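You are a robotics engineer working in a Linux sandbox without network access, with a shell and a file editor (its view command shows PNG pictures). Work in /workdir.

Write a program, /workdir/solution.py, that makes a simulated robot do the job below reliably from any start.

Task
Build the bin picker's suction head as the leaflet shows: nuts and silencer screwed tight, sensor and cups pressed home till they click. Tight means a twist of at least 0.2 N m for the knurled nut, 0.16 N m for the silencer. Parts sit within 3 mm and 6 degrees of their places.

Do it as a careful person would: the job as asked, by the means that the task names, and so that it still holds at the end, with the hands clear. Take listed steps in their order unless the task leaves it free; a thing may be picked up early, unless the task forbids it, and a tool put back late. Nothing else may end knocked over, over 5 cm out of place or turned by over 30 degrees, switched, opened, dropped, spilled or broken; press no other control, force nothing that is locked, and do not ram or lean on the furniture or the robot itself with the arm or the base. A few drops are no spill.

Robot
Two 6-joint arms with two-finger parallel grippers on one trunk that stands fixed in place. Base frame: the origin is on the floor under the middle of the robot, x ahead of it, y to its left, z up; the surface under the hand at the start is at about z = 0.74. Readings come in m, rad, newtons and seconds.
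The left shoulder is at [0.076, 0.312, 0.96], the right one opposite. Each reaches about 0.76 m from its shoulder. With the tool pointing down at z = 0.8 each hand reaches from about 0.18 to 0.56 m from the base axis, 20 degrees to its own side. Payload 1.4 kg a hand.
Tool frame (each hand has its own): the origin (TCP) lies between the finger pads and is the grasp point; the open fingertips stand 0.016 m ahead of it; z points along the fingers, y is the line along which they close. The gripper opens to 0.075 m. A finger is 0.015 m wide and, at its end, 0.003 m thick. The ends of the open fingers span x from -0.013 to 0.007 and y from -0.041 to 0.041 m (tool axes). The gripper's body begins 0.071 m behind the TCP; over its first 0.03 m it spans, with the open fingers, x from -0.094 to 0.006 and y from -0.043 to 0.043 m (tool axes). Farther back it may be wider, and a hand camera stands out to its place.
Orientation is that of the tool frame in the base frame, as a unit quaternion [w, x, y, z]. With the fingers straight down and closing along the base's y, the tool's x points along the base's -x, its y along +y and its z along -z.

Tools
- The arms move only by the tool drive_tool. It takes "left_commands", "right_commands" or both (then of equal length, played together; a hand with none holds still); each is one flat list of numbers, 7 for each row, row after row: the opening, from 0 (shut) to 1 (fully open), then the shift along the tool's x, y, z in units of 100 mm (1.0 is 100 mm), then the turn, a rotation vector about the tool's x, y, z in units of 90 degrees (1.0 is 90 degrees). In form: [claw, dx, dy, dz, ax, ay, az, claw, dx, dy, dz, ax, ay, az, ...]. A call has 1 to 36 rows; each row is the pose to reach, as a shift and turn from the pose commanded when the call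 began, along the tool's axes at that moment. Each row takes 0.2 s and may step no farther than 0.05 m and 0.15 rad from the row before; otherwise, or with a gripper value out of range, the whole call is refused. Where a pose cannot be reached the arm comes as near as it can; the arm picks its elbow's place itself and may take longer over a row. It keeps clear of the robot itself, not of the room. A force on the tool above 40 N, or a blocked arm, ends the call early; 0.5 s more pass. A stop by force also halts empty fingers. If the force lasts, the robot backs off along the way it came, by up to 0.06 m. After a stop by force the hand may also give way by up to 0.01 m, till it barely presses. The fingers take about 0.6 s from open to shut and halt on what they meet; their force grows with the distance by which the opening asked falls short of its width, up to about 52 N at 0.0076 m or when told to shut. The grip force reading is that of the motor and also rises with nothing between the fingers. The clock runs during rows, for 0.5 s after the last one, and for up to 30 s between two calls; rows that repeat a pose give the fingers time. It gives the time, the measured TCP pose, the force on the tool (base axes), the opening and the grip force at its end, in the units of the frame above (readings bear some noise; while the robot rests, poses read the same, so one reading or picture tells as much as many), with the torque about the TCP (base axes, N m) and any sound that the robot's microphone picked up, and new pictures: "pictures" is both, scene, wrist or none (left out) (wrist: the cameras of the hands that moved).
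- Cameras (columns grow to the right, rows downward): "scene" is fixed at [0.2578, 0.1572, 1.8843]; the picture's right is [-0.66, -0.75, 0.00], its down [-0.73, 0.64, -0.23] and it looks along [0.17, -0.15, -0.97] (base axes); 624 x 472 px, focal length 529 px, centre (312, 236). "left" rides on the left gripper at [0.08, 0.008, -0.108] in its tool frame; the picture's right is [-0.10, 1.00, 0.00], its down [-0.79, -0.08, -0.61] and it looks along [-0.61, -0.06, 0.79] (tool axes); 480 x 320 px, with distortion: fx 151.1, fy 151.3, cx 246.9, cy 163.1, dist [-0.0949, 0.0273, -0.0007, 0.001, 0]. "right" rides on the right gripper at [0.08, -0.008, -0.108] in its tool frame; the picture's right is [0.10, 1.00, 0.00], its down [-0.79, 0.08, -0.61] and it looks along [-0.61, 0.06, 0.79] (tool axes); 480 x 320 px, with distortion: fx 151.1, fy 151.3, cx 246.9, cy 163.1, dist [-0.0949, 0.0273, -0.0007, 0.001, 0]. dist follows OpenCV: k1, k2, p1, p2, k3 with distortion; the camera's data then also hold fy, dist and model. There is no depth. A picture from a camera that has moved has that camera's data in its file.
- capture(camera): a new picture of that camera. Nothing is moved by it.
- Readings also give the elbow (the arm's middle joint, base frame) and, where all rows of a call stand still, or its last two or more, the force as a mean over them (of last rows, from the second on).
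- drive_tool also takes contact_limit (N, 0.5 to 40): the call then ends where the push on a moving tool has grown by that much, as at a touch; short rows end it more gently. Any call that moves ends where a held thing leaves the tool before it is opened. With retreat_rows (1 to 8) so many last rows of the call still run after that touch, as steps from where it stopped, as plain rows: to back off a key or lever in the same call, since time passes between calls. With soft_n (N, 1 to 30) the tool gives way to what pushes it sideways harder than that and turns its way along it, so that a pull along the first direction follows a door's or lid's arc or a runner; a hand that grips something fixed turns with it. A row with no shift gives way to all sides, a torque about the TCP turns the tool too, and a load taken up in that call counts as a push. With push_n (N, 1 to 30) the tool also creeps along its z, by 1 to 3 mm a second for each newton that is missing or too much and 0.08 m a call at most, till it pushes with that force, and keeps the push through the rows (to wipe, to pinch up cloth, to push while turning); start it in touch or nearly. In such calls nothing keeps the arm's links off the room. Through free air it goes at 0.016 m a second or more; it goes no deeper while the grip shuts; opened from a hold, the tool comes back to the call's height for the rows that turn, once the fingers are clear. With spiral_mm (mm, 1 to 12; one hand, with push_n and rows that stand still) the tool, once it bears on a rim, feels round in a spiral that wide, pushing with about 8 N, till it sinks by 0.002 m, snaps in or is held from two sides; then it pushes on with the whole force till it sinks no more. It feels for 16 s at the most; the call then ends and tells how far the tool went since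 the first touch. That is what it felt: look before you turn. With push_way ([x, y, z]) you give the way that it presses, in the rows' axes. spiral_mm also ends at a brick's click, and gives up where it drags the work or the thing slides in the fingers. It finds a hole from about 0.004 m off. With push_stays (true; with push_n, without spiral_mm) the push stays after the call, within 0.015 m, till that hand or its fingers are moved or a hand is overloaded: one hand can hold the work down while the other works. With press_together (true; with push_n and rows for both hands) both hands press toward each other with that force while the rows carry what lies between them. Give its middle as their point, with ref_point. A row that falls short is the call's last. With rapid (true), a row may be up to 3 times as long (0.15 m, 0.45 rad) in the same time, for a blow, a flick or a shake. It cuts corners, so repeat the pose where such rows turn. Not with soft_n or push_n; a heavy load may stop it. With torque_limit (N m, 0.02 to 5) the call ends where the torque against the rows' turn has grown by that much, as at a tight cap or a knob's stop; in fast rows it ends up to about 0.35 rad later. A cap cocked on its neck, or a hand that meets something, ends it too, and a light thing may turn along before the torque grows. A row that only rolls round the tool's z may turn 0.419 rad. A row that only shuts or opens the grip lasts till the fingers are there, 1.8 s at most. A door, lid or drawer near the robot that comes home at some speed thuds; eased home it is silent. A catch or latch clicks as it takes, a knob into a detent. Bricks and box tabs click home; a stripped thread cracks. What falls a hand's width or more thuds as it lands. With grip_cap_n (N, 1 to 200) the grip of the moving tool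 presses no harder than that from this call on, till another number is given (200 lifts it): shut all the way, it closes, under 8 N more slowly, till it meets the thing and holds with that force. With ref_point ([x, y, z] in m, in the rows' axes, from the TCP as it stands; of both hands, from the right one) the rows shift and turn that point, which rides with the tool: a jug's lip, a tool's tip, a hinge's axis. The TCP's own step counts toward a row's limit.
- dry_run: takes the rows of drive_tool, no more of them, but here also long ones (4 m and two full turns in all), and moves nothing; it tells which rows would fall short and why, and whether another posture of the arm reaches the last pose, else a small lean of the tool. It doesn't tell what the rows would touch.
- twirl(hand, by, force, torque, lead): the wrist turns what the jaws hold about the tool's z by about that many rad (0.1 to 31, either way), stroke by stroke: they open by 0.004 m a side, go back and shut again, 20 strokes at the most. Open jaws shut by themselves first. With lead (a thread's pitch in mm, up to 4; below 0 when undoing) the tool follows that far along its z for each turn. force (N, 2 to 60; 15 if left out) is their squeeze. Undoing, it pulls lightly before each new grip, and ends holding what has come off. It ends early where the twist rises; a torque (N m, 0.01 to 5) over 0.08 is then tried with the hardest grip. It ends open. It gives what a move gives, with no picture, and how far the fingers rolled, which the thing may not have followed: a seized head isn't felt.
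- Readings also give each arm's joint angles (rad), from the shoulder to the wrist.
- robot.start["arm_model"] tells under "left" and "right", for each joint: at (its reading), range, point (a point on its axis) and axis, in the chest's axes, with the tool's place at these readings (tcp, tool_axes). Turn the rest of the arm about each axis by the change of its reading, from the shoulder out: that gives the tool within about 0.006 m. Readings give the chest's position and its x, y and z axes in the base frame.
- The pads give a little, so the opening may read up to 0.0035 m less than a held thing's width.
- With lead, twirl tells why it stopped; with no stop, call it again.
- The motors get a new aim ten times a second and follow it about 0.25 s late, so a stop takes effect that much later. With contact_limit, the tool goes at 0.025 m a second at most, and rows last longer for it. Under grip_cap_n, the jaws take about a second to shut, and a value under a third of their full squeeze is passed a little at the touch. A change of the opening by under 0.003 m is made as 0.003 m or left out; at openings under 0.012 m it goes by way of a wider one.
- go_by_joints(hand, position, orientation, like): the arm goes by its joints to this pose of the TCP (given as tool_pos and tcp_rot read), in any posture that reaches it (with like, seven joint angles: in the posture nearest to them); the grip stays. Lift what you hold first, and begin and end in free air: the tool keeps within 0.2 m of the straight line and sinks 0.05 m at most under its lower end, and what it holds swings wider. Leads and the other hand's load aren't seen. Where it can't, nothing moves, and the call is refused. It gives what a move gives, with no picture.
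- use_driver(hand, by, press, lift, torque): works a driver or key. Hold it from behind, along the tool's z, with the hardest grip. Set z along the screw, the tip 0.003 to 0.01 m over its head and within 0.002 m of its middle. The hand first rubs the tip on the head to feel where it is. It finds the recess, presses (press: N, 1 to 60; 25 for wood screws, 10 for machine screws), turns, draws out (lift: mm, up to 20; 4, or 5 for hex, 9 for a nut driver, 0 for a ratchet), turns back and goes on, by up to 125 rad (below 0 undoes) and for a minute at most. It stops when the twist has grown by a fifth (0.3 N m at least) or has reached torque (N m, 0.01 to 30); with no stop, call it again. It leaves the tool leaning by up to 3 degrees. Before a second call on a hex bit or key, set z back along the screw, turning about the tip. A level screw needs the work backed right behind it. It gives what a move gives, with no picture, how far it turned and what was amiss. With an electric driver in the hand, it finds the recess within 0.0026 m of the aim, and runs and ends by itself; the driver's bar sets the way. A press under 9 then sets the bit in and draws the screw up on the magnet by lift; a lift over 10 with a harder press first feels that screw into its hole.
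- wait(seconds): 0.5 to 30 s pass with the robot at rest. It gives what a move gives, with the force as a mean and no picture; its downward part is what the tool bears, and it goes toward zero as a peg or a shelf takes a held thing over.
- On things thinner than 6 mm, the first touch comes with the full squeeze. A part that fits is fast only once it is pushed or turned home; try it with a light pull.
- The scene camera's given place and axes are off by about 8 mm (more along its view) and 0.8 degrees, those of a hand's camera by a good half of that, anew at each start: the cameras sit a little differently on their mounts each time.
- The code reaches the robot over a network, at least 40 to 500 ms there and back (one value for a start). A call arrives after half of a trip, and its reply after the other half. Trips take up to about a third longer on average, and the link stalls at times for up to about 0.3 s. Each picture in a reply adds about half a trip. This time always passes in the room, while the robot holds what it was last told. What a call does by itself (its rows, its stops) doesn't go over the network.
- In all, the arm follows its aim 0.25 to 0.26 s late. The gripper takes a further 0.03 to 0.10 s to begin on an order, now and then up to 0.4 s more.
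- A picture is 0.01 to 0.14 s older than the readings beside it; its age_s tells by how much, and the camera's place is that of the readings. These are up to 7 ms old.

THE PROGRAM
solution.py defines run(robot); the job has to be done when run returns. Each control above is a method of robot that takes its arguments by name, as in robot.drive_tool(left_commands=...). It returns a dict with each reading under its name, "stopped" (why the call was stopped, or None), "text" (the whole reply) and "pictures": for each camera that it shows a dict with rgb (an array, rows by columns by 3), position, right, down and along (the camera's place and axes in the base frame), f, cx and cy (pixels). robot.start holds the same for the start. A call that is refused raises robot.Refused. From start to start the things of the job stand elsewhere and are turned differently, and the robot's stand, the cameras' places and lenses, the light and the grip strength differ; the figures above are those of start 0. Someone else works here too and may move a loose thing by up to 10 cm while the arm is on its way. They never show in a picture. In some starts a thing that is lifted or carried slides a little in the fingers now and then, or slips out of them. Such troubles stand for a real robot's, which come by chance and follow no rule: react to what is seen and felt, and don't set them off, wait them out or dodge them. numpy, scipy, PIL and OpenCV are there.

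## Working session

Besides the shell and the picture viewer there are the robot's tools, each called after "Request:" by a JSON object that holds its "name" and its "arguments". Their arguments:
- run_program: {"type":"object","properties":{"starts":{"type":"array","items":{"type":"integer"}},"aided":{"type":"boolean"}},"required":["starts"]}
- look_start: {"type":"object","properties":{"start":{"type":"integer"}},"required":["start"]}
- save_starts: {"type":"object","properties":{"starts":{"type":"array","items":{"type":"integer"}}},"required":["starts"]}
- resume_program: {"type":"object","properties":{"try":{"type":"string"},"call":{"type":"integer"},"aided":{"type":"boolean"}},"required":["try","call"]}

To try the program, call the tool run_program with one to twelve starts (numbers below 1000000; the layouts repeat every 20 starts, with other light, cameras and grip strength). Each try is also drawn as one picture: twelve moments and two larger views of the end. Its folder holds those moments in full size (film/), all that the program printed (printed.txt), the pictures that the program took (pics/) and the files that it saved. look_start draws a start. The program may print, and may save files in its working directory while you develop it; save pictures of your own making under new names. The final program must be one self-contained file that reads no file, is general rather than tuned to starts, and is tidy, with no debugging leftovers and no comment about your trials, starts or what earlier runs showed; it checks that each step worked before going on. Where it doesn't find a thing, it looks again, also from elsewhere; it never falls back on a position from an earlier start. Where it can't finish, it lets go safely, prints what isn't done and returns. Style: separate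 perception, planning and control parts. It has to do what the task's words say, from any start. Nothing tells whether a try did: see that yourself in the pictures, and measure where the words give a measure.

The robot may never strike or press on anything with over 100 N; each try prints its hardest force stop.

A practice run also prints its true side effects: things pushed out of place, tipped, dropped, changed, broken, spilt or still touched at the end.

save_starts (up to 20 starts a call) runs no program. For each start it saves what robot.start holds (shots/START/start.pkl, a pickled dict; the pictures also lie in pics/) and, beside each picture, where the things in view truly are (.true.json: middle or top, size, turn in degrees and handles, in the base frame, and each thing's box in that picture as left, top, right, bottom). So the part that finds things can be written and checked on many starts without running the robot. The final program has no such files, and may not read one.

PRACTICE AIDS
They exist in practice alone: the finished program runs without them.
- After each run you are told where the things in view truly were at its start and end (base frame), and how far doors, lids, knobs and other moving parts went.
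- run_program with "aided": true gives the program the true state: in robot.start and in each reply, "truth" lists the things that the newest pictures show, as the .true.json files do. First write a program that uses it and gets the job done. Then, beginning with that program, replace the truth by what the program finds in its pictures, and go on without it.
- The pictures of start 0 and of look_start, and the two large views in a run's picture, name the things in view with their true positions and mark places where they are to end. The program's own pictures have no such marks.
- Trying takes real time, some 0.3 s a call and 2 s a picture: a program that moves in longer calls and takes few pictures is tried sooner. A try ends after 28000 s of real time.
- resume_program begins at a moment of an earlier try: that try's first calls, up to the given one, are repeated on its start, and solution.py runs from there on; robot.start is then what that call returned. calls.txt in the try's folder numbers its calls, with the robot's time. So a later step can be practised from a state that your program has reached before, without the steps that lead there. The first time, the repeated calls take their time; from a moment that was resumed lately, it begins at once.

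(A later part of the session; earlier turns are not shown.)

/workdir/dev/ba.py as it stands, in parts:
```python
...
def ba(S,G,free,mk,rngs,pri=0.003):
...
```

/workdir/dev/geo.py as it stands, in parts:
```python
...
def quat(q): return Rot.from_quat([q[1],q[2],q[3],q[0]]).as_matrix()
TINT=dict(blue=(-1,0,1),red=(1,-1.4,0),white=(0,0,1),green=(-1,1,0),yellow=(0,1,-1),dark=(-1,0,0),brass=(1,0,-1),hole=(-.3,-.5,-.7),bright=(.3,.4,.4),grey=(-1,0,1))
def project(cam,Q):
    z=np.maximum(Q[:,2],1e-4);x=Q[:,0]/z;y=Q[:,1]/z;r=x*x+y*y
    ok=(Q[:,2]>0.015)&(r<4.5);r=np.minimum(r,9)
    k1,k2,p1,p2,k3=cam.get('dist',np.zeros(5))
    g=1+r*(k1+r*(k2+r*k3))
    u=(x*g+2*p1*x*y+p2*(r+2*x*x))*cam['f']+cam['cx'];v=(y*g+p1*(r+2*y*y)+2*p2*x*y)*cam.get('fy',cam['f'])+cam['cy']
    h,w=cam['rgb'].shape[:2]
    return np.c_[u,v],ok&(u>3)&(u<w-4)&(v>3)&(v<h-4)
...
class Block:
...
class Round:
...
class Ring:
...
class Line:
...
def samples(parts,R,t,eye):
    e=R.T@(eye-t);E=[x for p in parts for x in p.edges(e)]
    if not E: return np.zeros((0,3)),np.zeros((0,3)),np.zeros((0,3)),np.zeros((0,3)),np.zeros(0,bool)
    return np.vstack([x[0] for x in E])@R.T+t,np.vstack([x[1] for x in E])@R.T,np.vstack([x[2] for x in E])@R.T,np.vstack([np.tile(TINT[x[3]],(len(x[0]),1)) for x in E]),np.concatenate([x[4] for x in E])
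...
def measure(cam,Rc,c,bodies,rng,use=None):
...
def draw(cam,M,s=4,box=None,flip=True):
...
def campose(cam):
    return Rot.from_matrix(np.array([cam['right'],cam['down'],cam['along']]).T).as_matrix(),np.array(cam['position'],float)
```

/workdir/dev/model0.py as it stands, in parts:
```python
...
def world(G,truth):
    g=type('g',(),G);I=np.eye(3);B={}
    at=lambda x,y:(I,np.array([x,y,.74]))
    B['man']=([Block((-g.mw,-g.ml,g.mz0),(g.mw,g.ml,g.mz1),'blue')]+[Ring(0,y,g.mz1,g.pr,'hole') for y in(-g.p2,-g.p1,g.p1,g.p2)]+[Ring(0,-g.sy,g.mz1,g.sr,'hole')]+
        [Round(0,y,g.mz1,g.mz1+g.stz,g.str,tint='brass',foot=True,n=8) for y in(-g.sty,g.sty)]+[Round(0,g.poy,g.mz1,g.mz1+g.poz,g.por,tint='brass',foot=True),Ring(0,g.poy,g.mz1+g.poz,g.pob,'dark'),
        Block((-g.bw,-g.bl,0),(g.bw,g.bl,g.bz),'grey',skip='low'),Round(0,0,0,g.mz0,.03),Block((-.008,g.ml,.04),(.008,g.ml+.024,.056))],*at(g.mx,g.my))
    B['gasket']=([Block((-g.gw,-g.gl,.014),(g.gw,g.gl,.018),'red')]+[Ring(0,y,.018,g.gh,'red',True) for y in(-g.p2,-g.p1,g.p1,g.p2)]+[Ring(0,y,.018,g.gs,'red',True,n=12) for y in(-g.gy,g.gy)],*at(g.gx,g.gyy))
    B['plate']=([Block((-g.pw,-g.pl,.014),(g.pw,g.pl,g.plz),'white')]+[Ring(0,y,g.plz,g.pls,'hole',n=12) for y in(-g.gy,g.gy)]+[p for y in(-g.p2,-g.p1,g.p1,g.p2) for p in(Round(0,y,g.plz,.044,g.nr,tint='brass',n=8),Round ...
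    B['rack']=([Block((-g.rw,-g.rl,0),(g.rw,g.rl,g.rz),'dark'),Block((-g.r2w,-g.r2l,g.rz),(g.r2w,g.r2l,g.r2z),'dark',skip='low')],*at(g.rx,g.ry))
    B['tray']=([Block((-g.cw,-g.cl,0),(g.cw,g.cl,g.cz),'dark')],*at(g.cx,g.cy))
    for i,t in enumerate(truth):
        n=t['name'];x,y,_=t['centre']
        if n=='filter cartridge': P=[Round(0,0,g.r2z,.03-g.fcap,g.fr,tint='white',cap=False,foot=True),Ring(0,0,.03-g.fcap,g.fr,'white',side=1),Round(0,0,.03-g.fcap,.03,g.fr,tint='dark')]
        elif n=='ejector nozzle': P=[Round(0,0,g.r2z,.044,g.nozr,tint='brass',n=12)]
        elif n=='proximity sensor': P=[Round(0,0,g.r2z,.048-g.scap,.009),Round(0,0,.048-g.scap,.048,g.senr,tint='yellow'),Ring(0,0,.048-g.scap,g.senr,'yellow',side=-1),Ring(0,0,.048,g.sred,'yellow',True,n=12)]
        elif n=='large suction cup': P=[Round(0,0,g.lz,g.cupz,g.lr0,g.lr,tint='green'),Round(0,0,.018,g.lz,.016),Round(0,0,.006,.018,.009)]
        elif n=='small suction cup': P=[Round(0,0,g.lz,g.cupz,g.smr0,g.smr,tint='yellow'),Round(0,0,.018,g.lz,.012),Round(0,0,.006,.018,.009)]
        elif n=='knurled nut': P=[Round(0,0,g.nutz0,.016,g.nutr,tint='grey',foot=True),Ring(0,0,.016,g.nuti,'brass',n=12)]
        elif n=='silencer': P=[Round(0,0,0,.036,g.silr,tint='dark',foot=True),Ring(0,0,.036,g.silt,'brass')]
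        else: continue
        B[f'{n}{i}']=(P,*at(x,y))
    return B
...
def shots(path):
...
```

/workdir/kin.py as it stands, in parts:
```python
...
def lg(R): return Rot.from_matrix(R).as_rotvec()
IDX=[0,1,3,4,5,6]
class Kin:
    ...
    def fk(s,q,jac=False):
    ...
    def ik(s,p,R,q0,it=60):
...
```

```bash
cd /workdir/dev; cat > fing.py <<'E'
from model0 import *
ZO=[.014,.006,-.004,-.016,-.03];ZI=[.0145,.004,-.012,-.03]
F0=dict(o0=.003,o1=.005,o2=.008,o3=.013,o4=.018,i0=-.006,i1=-.013,i2=-.024,i3=-.039,tip=.016)
def fparts(F,w):
    out=[]
    for sg in(-1,1):
        O=[(.007,sg*(w/2+F[f'o{k}']),z) for k,z in enumerate(ZO)]
        I=[(F[f'i{k}'],sg*w/2,z) for k,z in enumerate(ZI)]
        out+=[Line(a,b,(0,sg,0),'dark',5) for a,b in zip(O,O[1:])]
        out+=[Line(a,b,(0,-sg,0),'dark',5) for a,b in zip(I,I[1:])]
        out+=[Line((.006,sg*(w/2+.0005),F['tip']),(.006,sg*(w/2+.002),F['tip']),(0,0,1),'dark',2)]
    return [(out,np.eye(3),np.zeros(3))]
if __name__=='__main__':
    S=[]
    for i in range(20):
        r=pickle.load(open(f'../shots/{i}/start.pkl','rb'))
        for h in('left','right'):
            Rc,c=campose(r['pictures'][h]);R=quat(r[h+'_tcp_rot']);p=np.array(r[h+'_tool_pos'])
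            S.append(dict(cam=r['pictures'][h],R=R.T@Rc,c0=R.T@(c-p),c=R.T@(c-p),w=r[h+'_width'],h=h,i=i))
    print(S[0]['R'],S[0]['c0'],S[1]['R'],S[1]['c0'],S[6]['c0'],S[9]['c0'])
    F=dict(F0);keys=list(F)
    for it,rng in enumerate([10,8,5,3,2,2,2,1.5]):
        D=[]
        for s in S:
            m=measure(s['cam'],s['R'],s['c'],fparts(F,s['w']),rng)[0];s['M']=[m];D.append(m)
        def res(x,k):
            s,m=S[k],D[k];G={a:F[a]+v for a,v in zip(keys,x[3:])}
            P=samples(*fparts(G,s['w'])[0],s['c'])[0][m['idx']]
            return ((project(s['cam'],(P-s['c']-x[:3])@s['R'])[0]-m['q'])*m['n']).sum(1)
        n=len(keys);r=[];J=[];w0=[]
        for k in range(len(S)):
            a=res(np.zeros(3+n),k);j=np.array([(res(e*1e-5,k)-a)/1e-5 for e in np.eye(3+n)]).T
            Jk=np.zeros((len(a),n+3*len(S)));Jk[:,:n]=j[:,3:];Jk[:,n+3*k:n+3*k+3]=j[:,:3];r.append(a);J.append(Jk);w0.append(np.clip((D[k]['g']-6)/20,0,1))
        r,J,w0=np.concatenate(r),np.vstack(J),np.concatenate(w0)
        pr=np.r_[np.full(n,.3/.003 if it>1 else 1e5),np.full(3*len(S),.3/.004)]**2;x0=np.r_[[F0[k]-F[k] for k in keys],np.concatenate([s['c0']-s['c'] for s in S])]
        pr[n-1]=1e10
        x=np.zeros(J.shape[1])
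        for _ in range(10):
            w=w0/(1+((r+J@x)/max(.3,rng/4))**2);x=np.linalg.solve((J.T*w)@J+np.diag(pr),-(J.T*w)@r+pr*x0)
        for k,v in zip(keys,x):F[k]+=v
        for k,s in enumerate(S): s['c']=s['c']+x[n+3*k:n+3*k+3]
        print(rng,np.median(np.abs(r+J@x)[w0>.5]))
    print({k:round(float(v),5) for k,v in F.items()})
    d=np.array([s['R'].T@(s['c']-s['c0']) for s in S])*1e3;print(d.mean(0),d.std(0),np.abs(d).max(0));print(d[[20,21,31]])
    cv2.imwrite('../v/c.png',np.vstack([np.hstack([draw(S[k]['cam'],S[k]['M'],5,(160,120,330,190)) for k in ks]) for ks in((0,1),(6,7),(20,21),(36,37))]))
    pickle.dump(F,open('F.pkl','wb'))
E
python3 fing.py
python3 - <<'E'
import re
s=open('model0.py').read()
s=s.replace("Ring(0,y,.018,g.gh,'red',True)","Ring(0,y,.018,g.gh,'dark')").replace("Ring(0,y,.018,g.gs,'red',True,n=12)","Ring(0,y,.018,g.gs,'dark',n=12)")
s=s.replace("Block((-g.bw,-g.bl,0),(g.bw,g.bl,g.bz),'grey',skip='low')","Block((-g.bw,-g.bl,0),(g.bw,g.bl,g.bz),'white',skip='low')")
s=s.replace("Block((-g.r2w,-g.r2l,g.rz),(g.r2w,g.r2l,g.r2z),'dark',skip='low')","Block((-g.r2w,-g.r2l,g.rz),(g.r2w,g.r2l,g.r2z),'dark','bright',skip='low')")
s=s.replace("g.str,tint='brass',foot=True,n=8","g.str,tint='lit',foot=True,n=8").replace("Round(0,g.poy,g.mz1,g.mz1+g.poz,g.por,tint='brass',foot=True)","Round(0,g.poy,g.mz1,g.mz1+g.poz,g.por,tint='brass')")
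open('model0.py','w').write(s)
s=open('geo.py').read();s=s.replace("grey=(-1,0,1))","grey=(-1,0,1),lit=(1,0,0))");open('geo.py','w').write(s)
E
cat > ba2.py <<'E'
from ba import *
G,S=pickle.load(open('S1.pkl','rb'));G.update(r2w=.015,r2z=.012,gh=.0105,gs=.0048,bw=.055,bl=.075,stz=.031,poz=.006,r2l=.122)
truth=json.load(open('../shots/10/pics/000_scene.true.json'))['things']
mk=lambda G:list(world(G,truth).values())
S=[s for s in S if s['e']<.4]
free=[k for k in G if k not in('gx','gyy','px','pyy','cupz','lz','lr0','smr0','bz','rz')]
G=ba(S,G,free,mk,[5,4,3,2,2,1.5])
pickle.dump((G,S),open('S1b.pkl','wb'))
for s in S: cv2.imwrite(f"../v/o{s['i']}{s['h'][0]}.png",draw(s['cam'],s['M']))
E
python3 ba2.py
```

```text
[[-0.096  -0.7882 -0.6079]
 [ 0.9954 -0.076  -0.0587]
 [ 0.     -0.6107  0.7919]] [ 0.0799  0.0071 -0.1079] [[ 0.0968 -0.7877 -0.6083]
 [ 0.9953  0.0769  0.0589]
 [ 0.0004 -0.6112  0.7915]] [ 0.0797 -0.0081 -0.1072] [ 0.0794  0.0086 -0.1077] [ 0.0791 -0.0079 -0.1072]
10 0.5772752111746575
8 0.5707543884002856
5 0.15097368552140378
3 0.13470412475728344
2 0.1382128761594561
2 0.13857678541337892
2 0.13942443279061909
1.5 0.13539092786978638
{'o0': 0.00188, 'o1': 0.00337, 'o2': 0.00501, 'o3': 0.00793, 'o4': 0.01422, 'i0': -0.00702, 'i1': -0.01675, 'i2': -0.02663, 'i3': -0.03817, 'tip': 0.016}
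[ 0.4988 -0.8124  2.1387] [3.0773 2.4477 5.4869] [ 7.7496  6.2608 15.0453]
[[ 1.9539 -2.1679 -2.6958]
 [ 0.0513  2.6977  2.2392]
 [ 7.6772 -2.631   2.4457]]
5 0.19230904271599497
4 0.17904719765205204
3 0.1918474301703276
2 0.1815085546319957
2 0.18121814977389467
1.5 0.17449929988602628
mx=565.67(0.03) my=49.67(0.03) mw=26.58(0.04) ml=181.66(0.05) mz0=34.44(0.07) mz1=63.90(0.03) pr=9.29(0.02) p1=20.01(0.02) p2=59.97(0.02) sy=159.86(0.06) sr=9.10(0.03) sty=103.84(0.04) str=1.65(0.03) stz=26.55(0.08) poy=160.16(0.05) por=10.73(0.03) poz=7.62(0.05) pob=6.72(0.04) bw=55.00(3.00) bl=81.33(0.51) gh=10.27(0.02) gs=4.52(0.04) gy=103.96(0.05) plz=30.15(0.07) pls=4.37(0.05) nr=4.00(0.04) nh=5.98(0.05) nz=2.97(0.19) rx=476.16(0.02) ry=-285.11(0.06) rw=25.69(0.02) rl=127.60(0.06) r2w=15.14(0.04) r2l=119.97(0.11) r2z=11.88(0.05) fcap=3.44(0.05) scap=7.24(0.10) sred=5.52(0.06) cx=476.34(0.03) cy=385.13(0.08) cw=25.89(0.03) cl=115.06(0.08) cz=5.12(0.09) lr=18.05(0.03) smr=13.62(0.02) nutr=13.54(0.05) nutz0=4.07(0.27) nuti=8.78(0.03) silr=15.46(0.03) silt=10.77(0.03) fr=8.85(0.02) nozr=6.28(0.05) senr=8.96(0.03) gw=27.59(0.03) gl=119.84(0.05) pw=27.88(0.04) pl=120.17(0.06)
```

View /workdir/v/c.png

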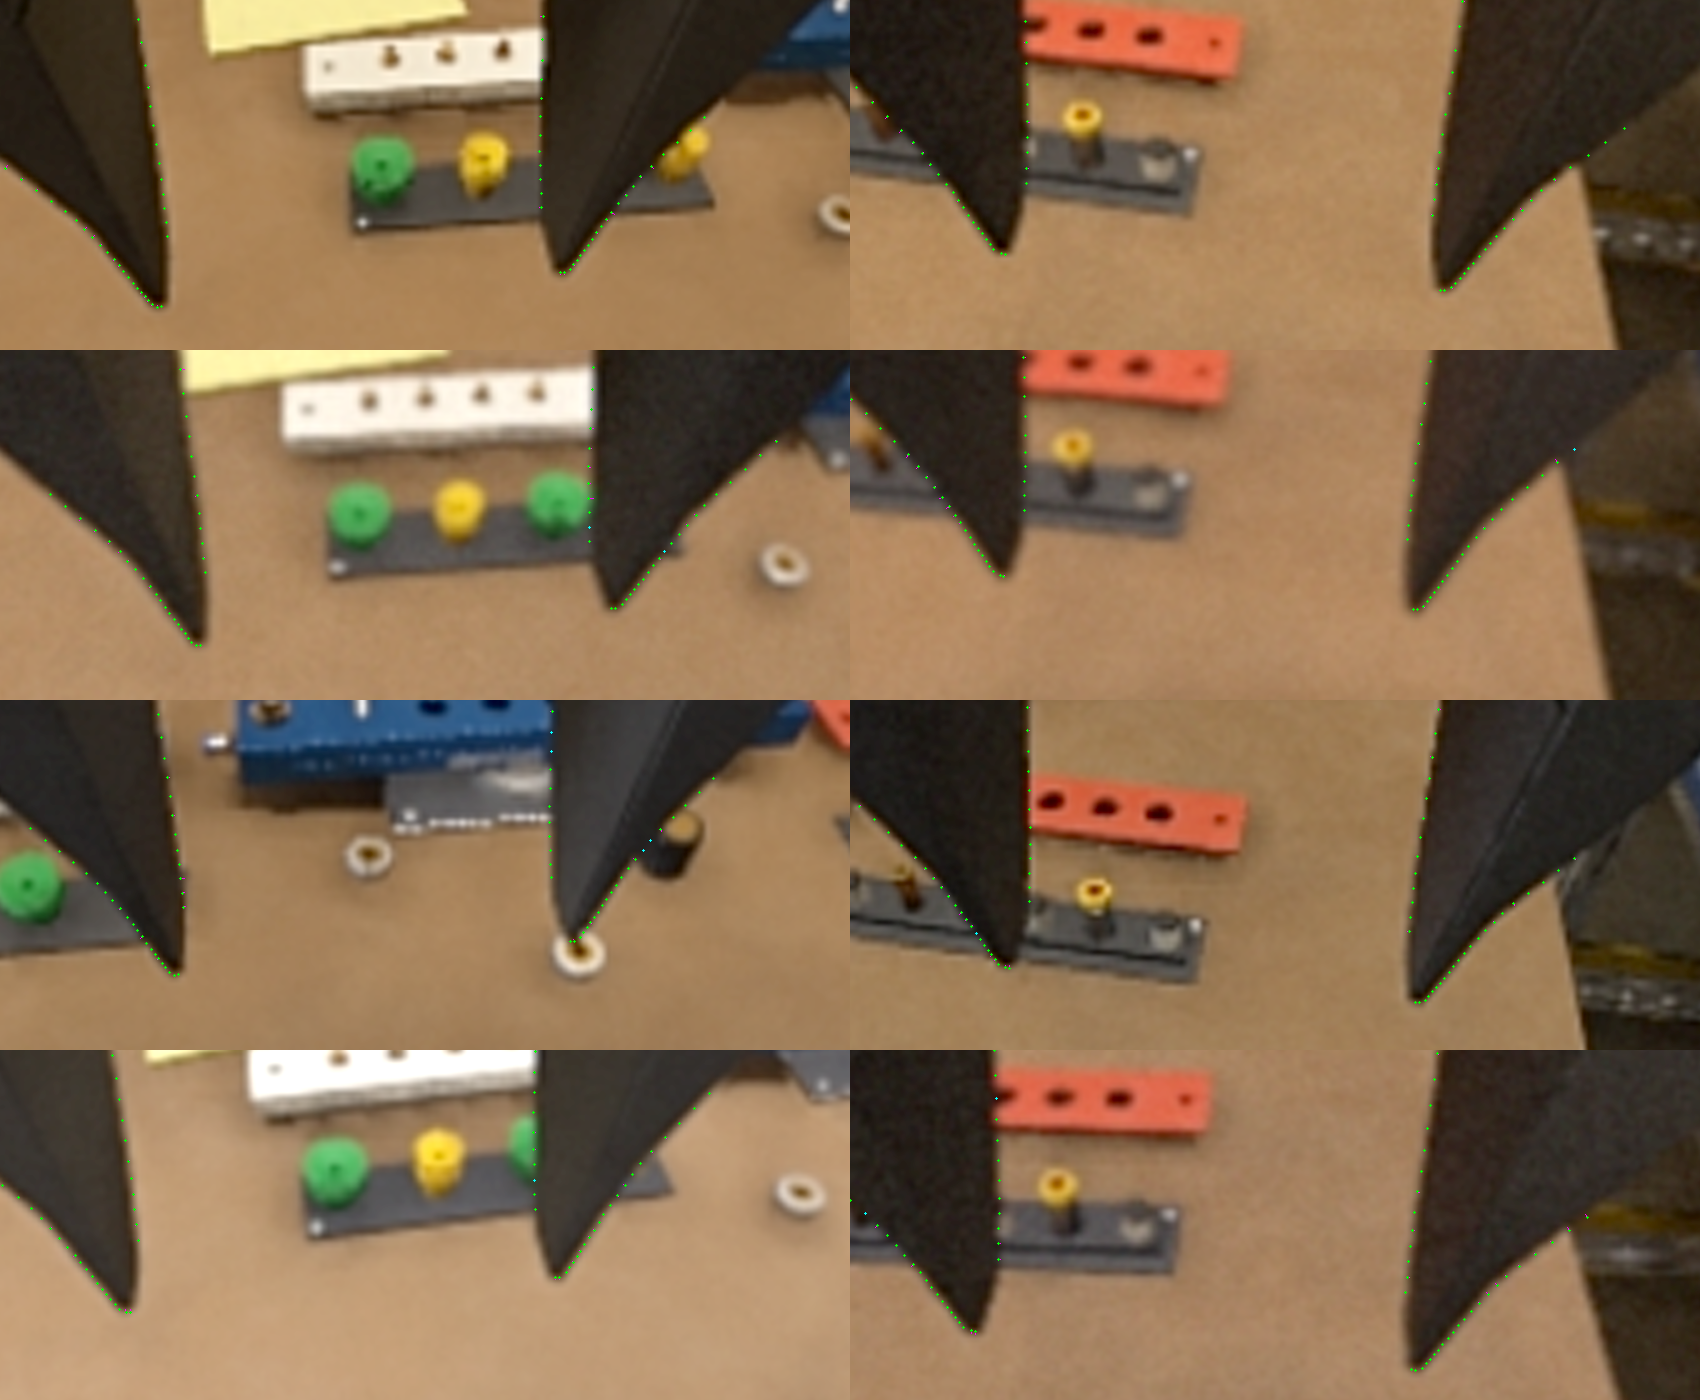

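```bash
cd /workdir/dev; cat > kcal2.py <<'E'
from fing import *
import sys;sys.path.insert(0,'..')
from kin import Kin,IDX
F=pickle.load(open('F.pkl','rb'))
def mountfit(Sh):
    Rm=np.mean([s['R'].T@campose(s['cam'])[0] for s in Sh],0);Rm=Rot.from_matrix(Rm).as_matrix();c0=np.mean([s['R'].T@(campose(s['cam'])[1]-s['p']) for s in Sh],0);c=c0.copy()
    for rng in(10,8,5,3,2,1.5):
        M=[measure(s['cam'],Rm,c,fparts(F,s['w']),rng)[0] for s in Sh]
        P,q,n,g=[np.concatenate([m[k] for m in M]) for k in('P','q','n','g')];w=np.clip((g-6)/20,0,1)
        c=least_squares(lambda x:((project(Sh[0]['cam'],(P-x)@Rm)[0]-q)*n).sum(1)*w,c,loss='cauchy',f_scale=max(.3,rng/4),x_scale=1e-3).x
    return Rm,c,c0
G,S1=pickle.load(open('S1b.pkl','rb'));S2=pickle.load(open('S2.pkl','rb'))
L,SA=shots('../runs/003_start10/log.pkl')
for i in(32,33,34,35):
    s=[s for s in SA if s['i']==i];Rm,c,c0=mountfit(s);print(s[0]['w'],(Rm.T@(c-c0)*1e3).round(2))
for run,h,S in(('003_start10','right',S1),('003_start10','left',S1),('004_start15','right',S2[::4]+S2[-7:])):
    st=pickle.load(open(f'../runs/{run}/log.pkl','rb'))[0][2]
    K=Kin(st['arm_model'][h],np.array(st['chest position']))
    Sh=[s for s in S if s['h']==h]
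    Rm,c,c0=mountfit([s for s in Sh if s['w']>.07]);print(run,h,'mount',(Rm.T@(c-c0)*1e3).round(2))
    Y=[];X=[]
    for s in Sh:
        q=s['q'][IDX];p,R,J,P=K.fk(q,True);ax=J[3:].T
        Rt=s['fit'][0]@Rm.T;pt=s['fit'][1]-Rt@c
        masses=[(1.3,(P[1]+P[2])/2,2),(1.0,(P[2]+P[3])/2,3),(.5,P[3],3),(.4,P[4],4),(.9,p+R@[-.044,0,-.11],6)]
        g=np.array([sum(np.cross(c_-P[j],[0,0,-9.8*m])@ax[j] for m,c_,k in masses if j<k) for j in range(6)])
        y=np.r_[pt-s['p'],lg(Rt@s['R'].T)];Y.append(y)
        T=np.zeros((6,6));T[:3,:3]=R;T[3:,3:]=R
        X.append(np.c_[J,T,(J*g)[:,1:4]])
        qq,e=K.ik(pt,Rt,q);q0,e=K.ik(s['p'],s['R'],q)
        print(s['i'],q.round(2),(y[:3]*1e3).round(1),np.degrees(R.T@y[3:]).round(1),'dq',np.degrees(qq-q0).round(2))
    W=np.r_[[1e3]*3,[200]*3];A=np.vstack([x*W[:,None] for x in X]);b=np.concatenate([y*W for y in Y])
    for nm,sg in(('joints',[.05]*6+[.002]*3+[.01]*3+[1e-6]*3),('tool',[1e-6]*6+[.01]*3+[.1]*3+[1e-6]*3),('both',[.03]*6+[.003]*3+[.06]*3+[1e-6]*3),('all',[.03]*6+[.003]*3+[.06]*3+[.002,.002,.01])):
        x=np.linalg.solve(A.T@A+np.diag(1/np.square(sg)),A.T@b);r=(b-A@x).reshape(-1,6)
        print(nm,r.std(0).round(2),np.degrees(x[:6]).round(2),(x[6:9]*1e3).round(1),np.degrees(x[9:]).round(2))
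E
python3 kcal2.py
```

```text
0.075 [ 2.12 -1.92 -2.04]
0.0529 [ 1.95 -2.13  0.05]
0.03 [ 1.87 -2.43  3.56]
0.0 [ 1.94 -2.15 -6.83]
003_start10 right mount [-0.18  2.7   2.32]
2 [-0.    0.2   1.83  0.76  1.57 -0.  ] [-2.1 -0.6  6.2] [-1.5 -3.5 -3.3] dq [-0.45 -3.66  3.58 -3.34 -1.75 -3.69]
3 [-0.11  0.85  1.22  1.08  1.57 -0.11] [-0.3 -1.7  2. ] [-1.5 -3.7 -3.2] dq [-0.67 -3.89  5.93 -5.43 -2.07 -3.84]
4 [-0.02  0.55  1.78  0.46  1.57 -0.01] [-1.6 -2.4  6.2] [-1.6 -3.2 -3.1] dq [-0.73 -3.14  4.09 -4.06 -1.96 -3.76]
5 [ 0.16  0.42  2.07  0.05  1.47 -0.16] [-2.4 -2.4  8.1] [-0.8 -3.2 -3.8] dq [-0.54 -2.89  3.71 -3.75 -1.69 -3.86]
6 [ 0.24  0.5   2.04  0.01  1.41 -0.23] [-1.9 -2.4  8.1] [-0.4 -3.1 -3.9] dq [-0.46 -2.73  3.68 -3.76 -1.48 -3.75]
7 [0.11 0.73 1.32 0.65 1.61 0.09] [-2.9 -0.6  6. ] [-1.8 -2.9 -3.3] dq [-0.3  -3.64  5.57 -4.91 -1.77 -3.69]
8 [-0.01  0.86  1.29  0.56  1.57 -0.01] [-2.3 -2.3  6.4] [-1.4 -3.1 -3.4] dq [-0.5  -3.62  5.92 -5.35 -1.77 -3.84]
9 [ 0.21  0.65  1.28  0.87  1.53 -0.13] [-1.3 -0.8  4.7] [-1.  -3.1 -3.5] dq [-0.29 -3.48  5.1  -4.53 -1.57 -3.61]
10 [0.36 0.9  1.01 0.8  1.58 0.01] [-2.6 -0.1  4.5] [-1.3 -2.9 -3.6] dq [-0.06 -4.25  7.43 -6.1  -1.41 -3.6 ]
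11 [0.46 0.92 0.96 0.74 1.58 0.02] [-2.5 -1.5  3.9] [-1.2 -2.7 -3.5] dq [-0.13 -4.18  7.63 -6.16 -1.31 -3.63]
12 [ 0.52  0.93  1.05  0.55  1.57 -0.  ] [-2.7 -2.   4.3] [-1.  -2.6 -3.7] dq [-0.09 -3.65  6.85 -5.78 -1.16 -3.71]
13 [0.63 0.98 1.   0.38 1.58 0.01] [-3.3 -2.   3.6] [-1.2 -2.5 -4. ] dq [-0.   -3.4   6.95 -5.98 -1.21 -4.  ]
14 [0.68 1.08 0.89 0.34 1.58 0.02] [-3.4 -2.2  2.4] [-1.3 -2.3 -4.1] dq [-0.03 -3.54  7.68 -6.43 -1.35 -4.11]
15 [0.63 0.91 0.76 1.14 1.66 0.26] [-4.7  3.5  0.9] [-1.9 -2.2 -3.4] dq [ 0.52 -4.64  8.57 -6.48 -1.1  -3.09]
16 [0.62 0.84 1.24 0.88 1.62 0.27] [-2.9  2.9  0.6] [-1.9 -2.2 -3.3] dq [ 0.34 -2.67  4.75 -4.67 -1.24 -3.09]
joints [0.66 1.26 2.14 1.08 0.8  0.57] [-0.2  -0.09  0.58 -2.51 -1.95 -3.63] [ 6.9 -1.3 -7.8] [ 0.53 -0.86 -0.07  0.    0.    0.  ]
tool [0.91 1.74 2.39 1.39 1.61 0.59] [ 0.  0. -0. -0. -0. -0.] [ 0.1 -0.1 -5.2] [-1.32 -2.88 -3.54  0.   -0.   -0.  ]
both [0.64 1.27 2.1  1.08 0.78 0.57] [-0.23  0.04  0.45 -2.61 -2.14 -1.39] [ 7.5 -3.2 -8.4] [ 0.71 -0.78 -2.34  0.    0.    0.  ]
all [0.68 1.21 1.53 0.9  0.71 0.56] [-0.11 -2.64  1.43 -3.22 -1.44 -1.2 ] [ 7.6 -2.4 -4.3] [ 0.05 -0.37 -2.41  0.13  0.    0.39]
003_start10 left mount [ 2.24 -2.05 -2.35]
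19 [-0.28  0.26  1.76  0.78  1.48 -0.27] [-1.9 -0.3  1. ] [ 0.3  1.1 -0.3] dq [-0.04  0.56 -1.13  1.73  0.04  0.12]
20 [-0.25  0.91  1.11  1.13  1.57 -0.25] [ 0.2 -1.2  1.3] [0.3 0.9 0.1] dq [ 0.13  1.09 -2.13  2.01 -0.07  0.07]
21 [-0.14  0.52  1.89  0.3   1.51 -0.13] [-2.4 -0.4 -0.9] [-0.   0.9 -0.2] dq [ 0.05  0.24 -0.4   1.07  0.14  0.15]
22 [-0.04  0.44  2.09  0.04  1.36 -0.32] [-2.   0.8 -1.8] [-0.   0.8 -0.4] dq [-0.03  0.25 -0.24  0.74  0.27  0.21]
23 [-0.13  0.72  1.32  0.65  1.52 -0.12] [-2.5 -3.2 -0.5] [0. 1. 0.] dq [ 0.38  0.29 -0.65  1.38  0.24  0.27]
24 [-0.21  0.89  1.19  0.62  1.49 -0.19] [-2.2 -3.7 -1.5] [ 0.2  1.1 -0.1] dq [ 0.35  0.43 -0.7   1.32  0.12  0.33]
25 [-0.01  0.62  1.34  0.86  1.45 -0.34] [-2.3  1.  -0.1] [ 0.1  1.  -0.2] dq [-0.07  0.44 -0.82  1.37  0.17 -0.03]
26 [0.18 0.99 0.86 1.02 1.57 0.  ] [-1.9  0.8  0.5] [-0.4  1.1  0.1] dq [ 0.07  0.93 -1.94  2.08  0.38  0.01]
27 [0.28 0.84 1.1  0.77 1.58 0.02] [-2.3  1.6 -0.7] [-0.5  1.   0.2] dq [ 0.08  0.44 -0.87  1.46  0.52 -0.08]
28 [ 0.42  0.81  1.28  0.44  1.57 -0.  ] [-2.   3.2 -2.2] [-0.5  1.   0.1] dq [-0.07  0.26 -0.38  1.16  0.45 -0.13]
29 [0.55 0.9  1.15 0.39 1.58 0.02] [-1.5  3.6 -3.4] [-0.6  1.1  0.2] dq [-0.06  0.37 -0.46  1.23  0.52 -0.21]
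30 [0.45 0.62 1.25 0.93 1.61 0.09] [-2.4  1.5  0.2] [-0.6  0.9  0.3] dq [ 0.18  0.29 -0.66  1.31  0.59 -0.08]
31 [0.43 0.69 1.61 0.67 1.59 0.08] [-1.2  1.1  1. ] [-0.7  0.8  0.2] dq [ 0.19  0.36 -0.86  1.41  0.62 -0.03]
32 [0.42 0.6  1.29 1.26 1.58 0.41] [0.  1.8 2. ] [-1.   0.5  0.4] dq [ 0.08  0.71 -1.47  1.6   0.69 -0.28]
joints [0.69 1.4  0.55 0.58 0.36 0.41] [ 0.02  0.82 -0.88  1.7   0.34 -0.04] [-2.7 -0.5 -2.3] [-0.02 -0.66  0.03 -0.    0.    0.  ]
tool [0.84 1.73 1.04 1.47 0.59 0.48] [-0.  0.  0.  0.  0. -0.] [ 2.2  0.  -0.6] [-0.23  0.95  0.03  0.    0.    0.  ]
both [0.68 1.38 0.57 0.54 0.36 0.41] [ 0.02  0.86 -0.87  1.8   0.34  0.07] [-3.4 -0.4 -2.6] [-0.03 -0.82  0.15 -0.    0.    0.  ]
all [0.62 1.36 0.42 0.5  0.42 0.4 ] [-0.01  0.99 -1.07  1.77  0.18  0.02] [-3.2 -0.2 -1.7] [-0.19 -0.86  0.13 -0.02  0.01  0.4 ]
004_start15 right mount [ 7.31 -2.59  2.89]
3 [0.58 1.04 0.87 0.6  1.6  0.04] [  0.1 -12.5  -9. ] [1.3 4.1 0.6] dq [-0.84  3.83 -6.93  7.24  0.63  0.1 ]
7 [0.59 1.04 0.89 0.59 1.61 0.05] [  0.1 -12.9  -9. ] [1.2 4.1 0.6] dq [-0.9   3.66 -6.57  7.04  0.49  0.01]
11 [0.59 1.04 0.88 0.59 1.61 0.05] [ -1.4 -10.6  -9.1] [1.2 4.1 0.4] dq [-0.6   3.74 -6.74  7.15  0.63  0.1 ]
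15 [0.57 1.04 0.87 0.59 1.61 0.04] [ -1.1 -10.7  -8.8] [1.1 4.2 0.4] dq [-0.64  3.95 -7.24  7.51  0.58  0.04]
19 [0.58 1.04 0.88 0.59 1.61 0.05] [  0.1 -12.9  -9.4] [1.2 4.2 0.6] dq [-0.9   3.95 -7.09  7.39  0.5   0.04]
23 [0.58 1.07 0.82 0.62 1.61 0.05] [ -0.2 -12.8  -8.7] [1.2 4.1 0.6] dq [-0.84  4.07 -7.52  7.61  0.57  0.03]
27 [0.58 1.05 0.88 0.59 1.61 0.05] [ -0.3 -12.6  -9.2] [1.3 4.2 0.5] dq [-0.83  3.88 -6.98  7.35  0.59  0.03]
31 [0.58 1.01 0.95 0.56 1.61 0.05] [ -1.1 -10.8  -8.8] [1.2 4.2 0.4] dq [-0.63  3.52 -6.3   6.99  0.67  0.06]
35 [0.58 1.03 0.9  0.57 1.61 0.05] [ -0.6 -11.7  -8.8] [1.2 4.1 0.4] dq [-0.75  3.57 -6.45  7.    0.57 -0.03]
39 [0.58 1.03 0.88 0.6  1.61 0.05] [ -0.1 -12.1  -9.1] [1.3 4.1 0.5] dq [-0.79  3.78 -6.77  7.09  0.62 -0.01]
43 [0.58 1.03 0.88 0.59 1.61 0.05] [ -0.2 -12.1  -8.9] [1.2 4.2 0.5] dq [-0.83  3.89 -7.07  7.4   0.49  0.04]
47 [0.58 1.04 0.89 0.57 1.61 0.05] [ -0.3 -12.4  -8.5] [1.2 4.  0.5] dq [-0.82  3.49 -6.37  6.94  0.55  0.  ]
51 [0.58 1.04 0.88 0.59 1.61 0.05] [ -0.  -12.6  -8.7] [1.2 4.1 0.5] dq [-0.87  3.81 -6.95  7.31  0.47 -0.02]
55 [0.58 1.09 0.8  0.63 1.61 0.05] [ -1.6 -11.3  -9.1] [1.3 4.1 0.4] dq [-0.61  4.11 -7.51  7.57  0.74  0.1 ]
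59 [0.59 1.02 0.9  0.59 1.61 0.05] [ -0.4 -12.1  -9. ] [1.2 4.2 0.4] dq [-0.79  3.78 -6.81  7.27  0.53 -0.04]
65 [ 0.52  0.64  1.95  0.02  1.52 -0.08] [ -0.3 -11.4  -4.9] [0.7 4.2 0.9] dq [-1.08  1.63 -3.24  5.74  0.49 -0.19]
83 [ 0.36  0.65  1.94  0.55  1.57 -0.25] [-0.6 -6.5  6. ] [0.  4.  0.9] dq [-0.58  1.74 -4.08  6.18  1.02  0.31]
63 [ 0.51  0.55  1.92  0.15  1.52 -0.09] [ -1.2 -10.6  -5.1] [0.7 4.2 0.9] dq [-0.89  1.8  -3.16  5.52  0.66 -0.01]
65 [ 0.52  0.64  1.95  0.02  1.52 -0.08] [ -0.3 -11.4  -4.9] [0.7 4.2 0.9] dq [-1.08  1.63 -3.24  5.74  0.49 -0.19]
69 [ 0.52  0.65  1.95  0.02  1.52 -0.08] [ -0.1 -11.6  -2.9] [0.9 4.  1.1] dq [-1.06  1.23 -3.04  5.71  0.7  -0.04]
77 [ 0.36  0.52  1.89  0.72  1.57 -0.25] [ 0.7 -7.3  4.4] [0.1 3.8 0.9] dq [-0.74  2.35 -4.17  5.51  1.06  0.15]
79 [ 0.36  0.62  1.93  0.58  1.57 -0.25] [ 0.2 -6.5  4.8] [0.  3.8 0.9] dq [-0.63  2.   -4.11  5.82  0.99  0.27]
83 [ 0.36  0.65  1.94  0.55  1.57 -0.25] [-0.6 -6.5  6. ] [0.  4.  0.9] dq [-0.58  1.74 -4.08  6.18  1.02  0.31]
87 [ 0.36  0.66  1.92  0.56  1.57 -0.25] [-0.6 -6.4  8.1] [0.1 4.1 0.9] dq [-0.52  1.53 -4.27  6.66  1.1   0.37]
joints [0.75 1.11 1.83 0.37 0.63 0.32] [-0.74  2.37 -2.15  2.52  1.1   0.1 ] [-1.8  0.7 -7.4] [-0.44  1.32 -0.04  0.    0.   -0.  ]
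tool [0.75 2.72 4.02 1.58 0.77 0.32] [-0.  0.  0.  0. -0. -0.] [ 8.7 -8.9  1. ] [0.89 4.1  0.65 0.   0.   0.  ]
both [0.7  1.06 1.76 0.56 0.57 0.3 ] [-0.97  2.52 -2.07  1.35  1.09  0.5 ] [ 1.5  2.6 -9.4] [-0.57  2.28 -0.65  0.    0.   -0.  ]
all [0.59 1.01 1.67 0.34 0.38 0.31] [-0.68  0.47 -1.1   2.2   1.99  0.53] [-1.1  2.5 -5.5] [-1.33  1.54 -0.42  0.12 -0.14  0.31]
```

```bash
cd /workdir/dev; python3 - <<'E'
s=open('fing.py').read()
s=s.replace("    print(S[0]['R']","""    for k,s in enumerate(S): s['g']=k
    L,SA=shots('../runs/003_start10/log.pkl')
    for a in SA:
        if a['h']=='left' and a['i'] in(32,33,34,36):
            for rep in range(8 if a['i'] in(33,34) else 3): S.append(dict(S[20],cam=a['cam'],w=a['w']))
    print(S[0]['R']""")
s=s.replace("Jk[:,n+3*k:n+3*k+3]=j[:,:3]","gk=S[k]['g'];Jk[:,n+3*gk:n+3*gk+3]=j[:,:3]").replace("s['c']=s['c']+x[n+3*k:n+3*k+3]","s['c']=s['c']+x[n+3*s['g']:n+3*s['g']+3]")
s=s.replace("np.full(3*len(S),.3/.004)","np.full(3*len(S),.3/.005)").replace("for s in S])*1e3","for s in S[:40]])*1e3").replace("2,2,2,1.5]","2,2,2,2,2,2,1.5]")
open('fing2.py','w').write(s)
E
python3 fing2.py | tail -7; python3 kcal2.py | grep -v dq; python3 -c "
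import pickle,numpy as np
L=pickle.load(open('../runs/004_start15/log.pkl','rb'))
print(np.mean([e[4] for e in L[1:] if e[2].get('pictures')]),np.mean([e[4] for e in L[1:] if not e[2].get('pictures')]),sum(e[4] for e in L[1:]))"
```

```text
2 0.1505517533372423
1.5 0.1491011023208187
{'o0': 0.00252, 'o1': 0.00395, 'o2': 0.00561, 'o3': 0.00837, 'o4': 0.01473, 'i0': -0.00458, 'i1': -0.01429, 'i2': -0.02466, 'i3': -0.03582, 'tip': 0.016}
[ 0.5089 -0.6006  0.1483] [3.1072 2.4851 5.5024] [ 7.8019  6.0866 13.1266]
[[ 1.9232 -2.022  -4.0686]
 [ 0.0907  2.9888  0.1774]
 [ 7.773  -2.4313  0.4187]]
0.075 [ 2.12 -1.71 -4.19]
0.0529 [ 1.99 -1.89 -2.74]
0.03 [ 1.93 -1.91 -1.47]
0.0 [  2.24  -2.15 -20.44]
003_start10 right mount [-0.14  2.96  0.27]
joints [0.68 1.24 2.13 1.08 0.79 0.57] [-0.2  -0.05  0.56 -2.62 -1.97 -3.63] [ 6.1 -1.2 -6.4] [ 0.55 -0.78 -0.07  0.    0.    0.  ]
tool [0.92 1.74 2.4  1.39 1.61 0.59] [ 0.  0. -0. -0. -0. -0.] [-1.1  0.1 -3.5] [-1.32 -2.88 -3.54  0.   -0.   -0.  ]
both [0.65 1.26 2.1  1.08 0.78 0.57] [-0.23  0.06  0.44 -2.68 -2.16 -1.37] [ 6.7 -3.1 -6.9] [ 0.73 -0.72 -2.36  0.    0.    0.  ]
all [0.67 1.2  1.54 0.91 0.7  0.56] [-0.11 -2.57  1.41 -3.27 -1.46 -1.18] [ 6.8 -2.3 -2.9] [ 0.07 -0.32 -2.43  0.13 -0.    0.36]
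003_start10 left mount [ 2.22 -1.89 -4.37]
joints [0.69 1.4  0.56 0.59 0.36 0.42] [ 0.03  0.86 -0.9   1.64  0.34 -0.03] [-3.6 -0.5 -0.9] [-0.03 -0.62  0.03 -0.    0.    0.  ]
tool [0.84 1.74 1.04 1.47 0.59 0.48] [-0.  0.  0.  0.  0. -0.] [ 1.1 -0.   1.1] [-0.23  0.95  0.03  0.    0.    0.  ]
both [0.68 1.38 0.58 0.55 0.36 0.41] [ 0.02  0.88 -0.88  1.76  0.34  0.08] [-4.4 -0.5 -1. ] [-0.03 -0.8   0.15 -0.    0.    0.  ]
all [0.63 1.36 0.42 0.51 0.41 0.4 ] [-0.    1.06 -1.09  1.75  0.18  0.03] [-4.2 -0.2 -0.3] [-0.19 -0.84  0.13 -0.02  0.01  0.37]
004_start15 right mount [ 7.42 -2.42  0.91]
joints [0.76 1.11 1.81 0.39 0.61 0.31] [-0.78  2.41 -2.15  2.34  1.07  0.08] [-2.2  1.  -6. ] [-0.43  1.46 -0.06  0.    0.   -0.  ]
tool [0.75 2.73 4.02 1.58 0.77 0.32] [-0.  0.  0.  0. -0. -0.] [ 7.8 -9.   2.8] [0.89 4.1  0.65 0.   0.   0.  ]
both [0.7  1.06 1.75 0.58 0.56 0.3 ] [-1.02  2.54 -2.08  1.2   1.07  0.54] [ 1.1  2.9 -7.9] [-0.57  2.41 -0.74  0.    0.   -0.  ]
all [0.59 1.01 1.67 0.37 0.39 0.31] [-0.74  0.59 -1.13  2.04  1.82  0.52] [-1.3  2.5 -4.3] [-1.2   1.72 -0.46  0.11 -0.14  0.27]
1.9789286815758906 1.4595868037297175 168.55854988098145
```

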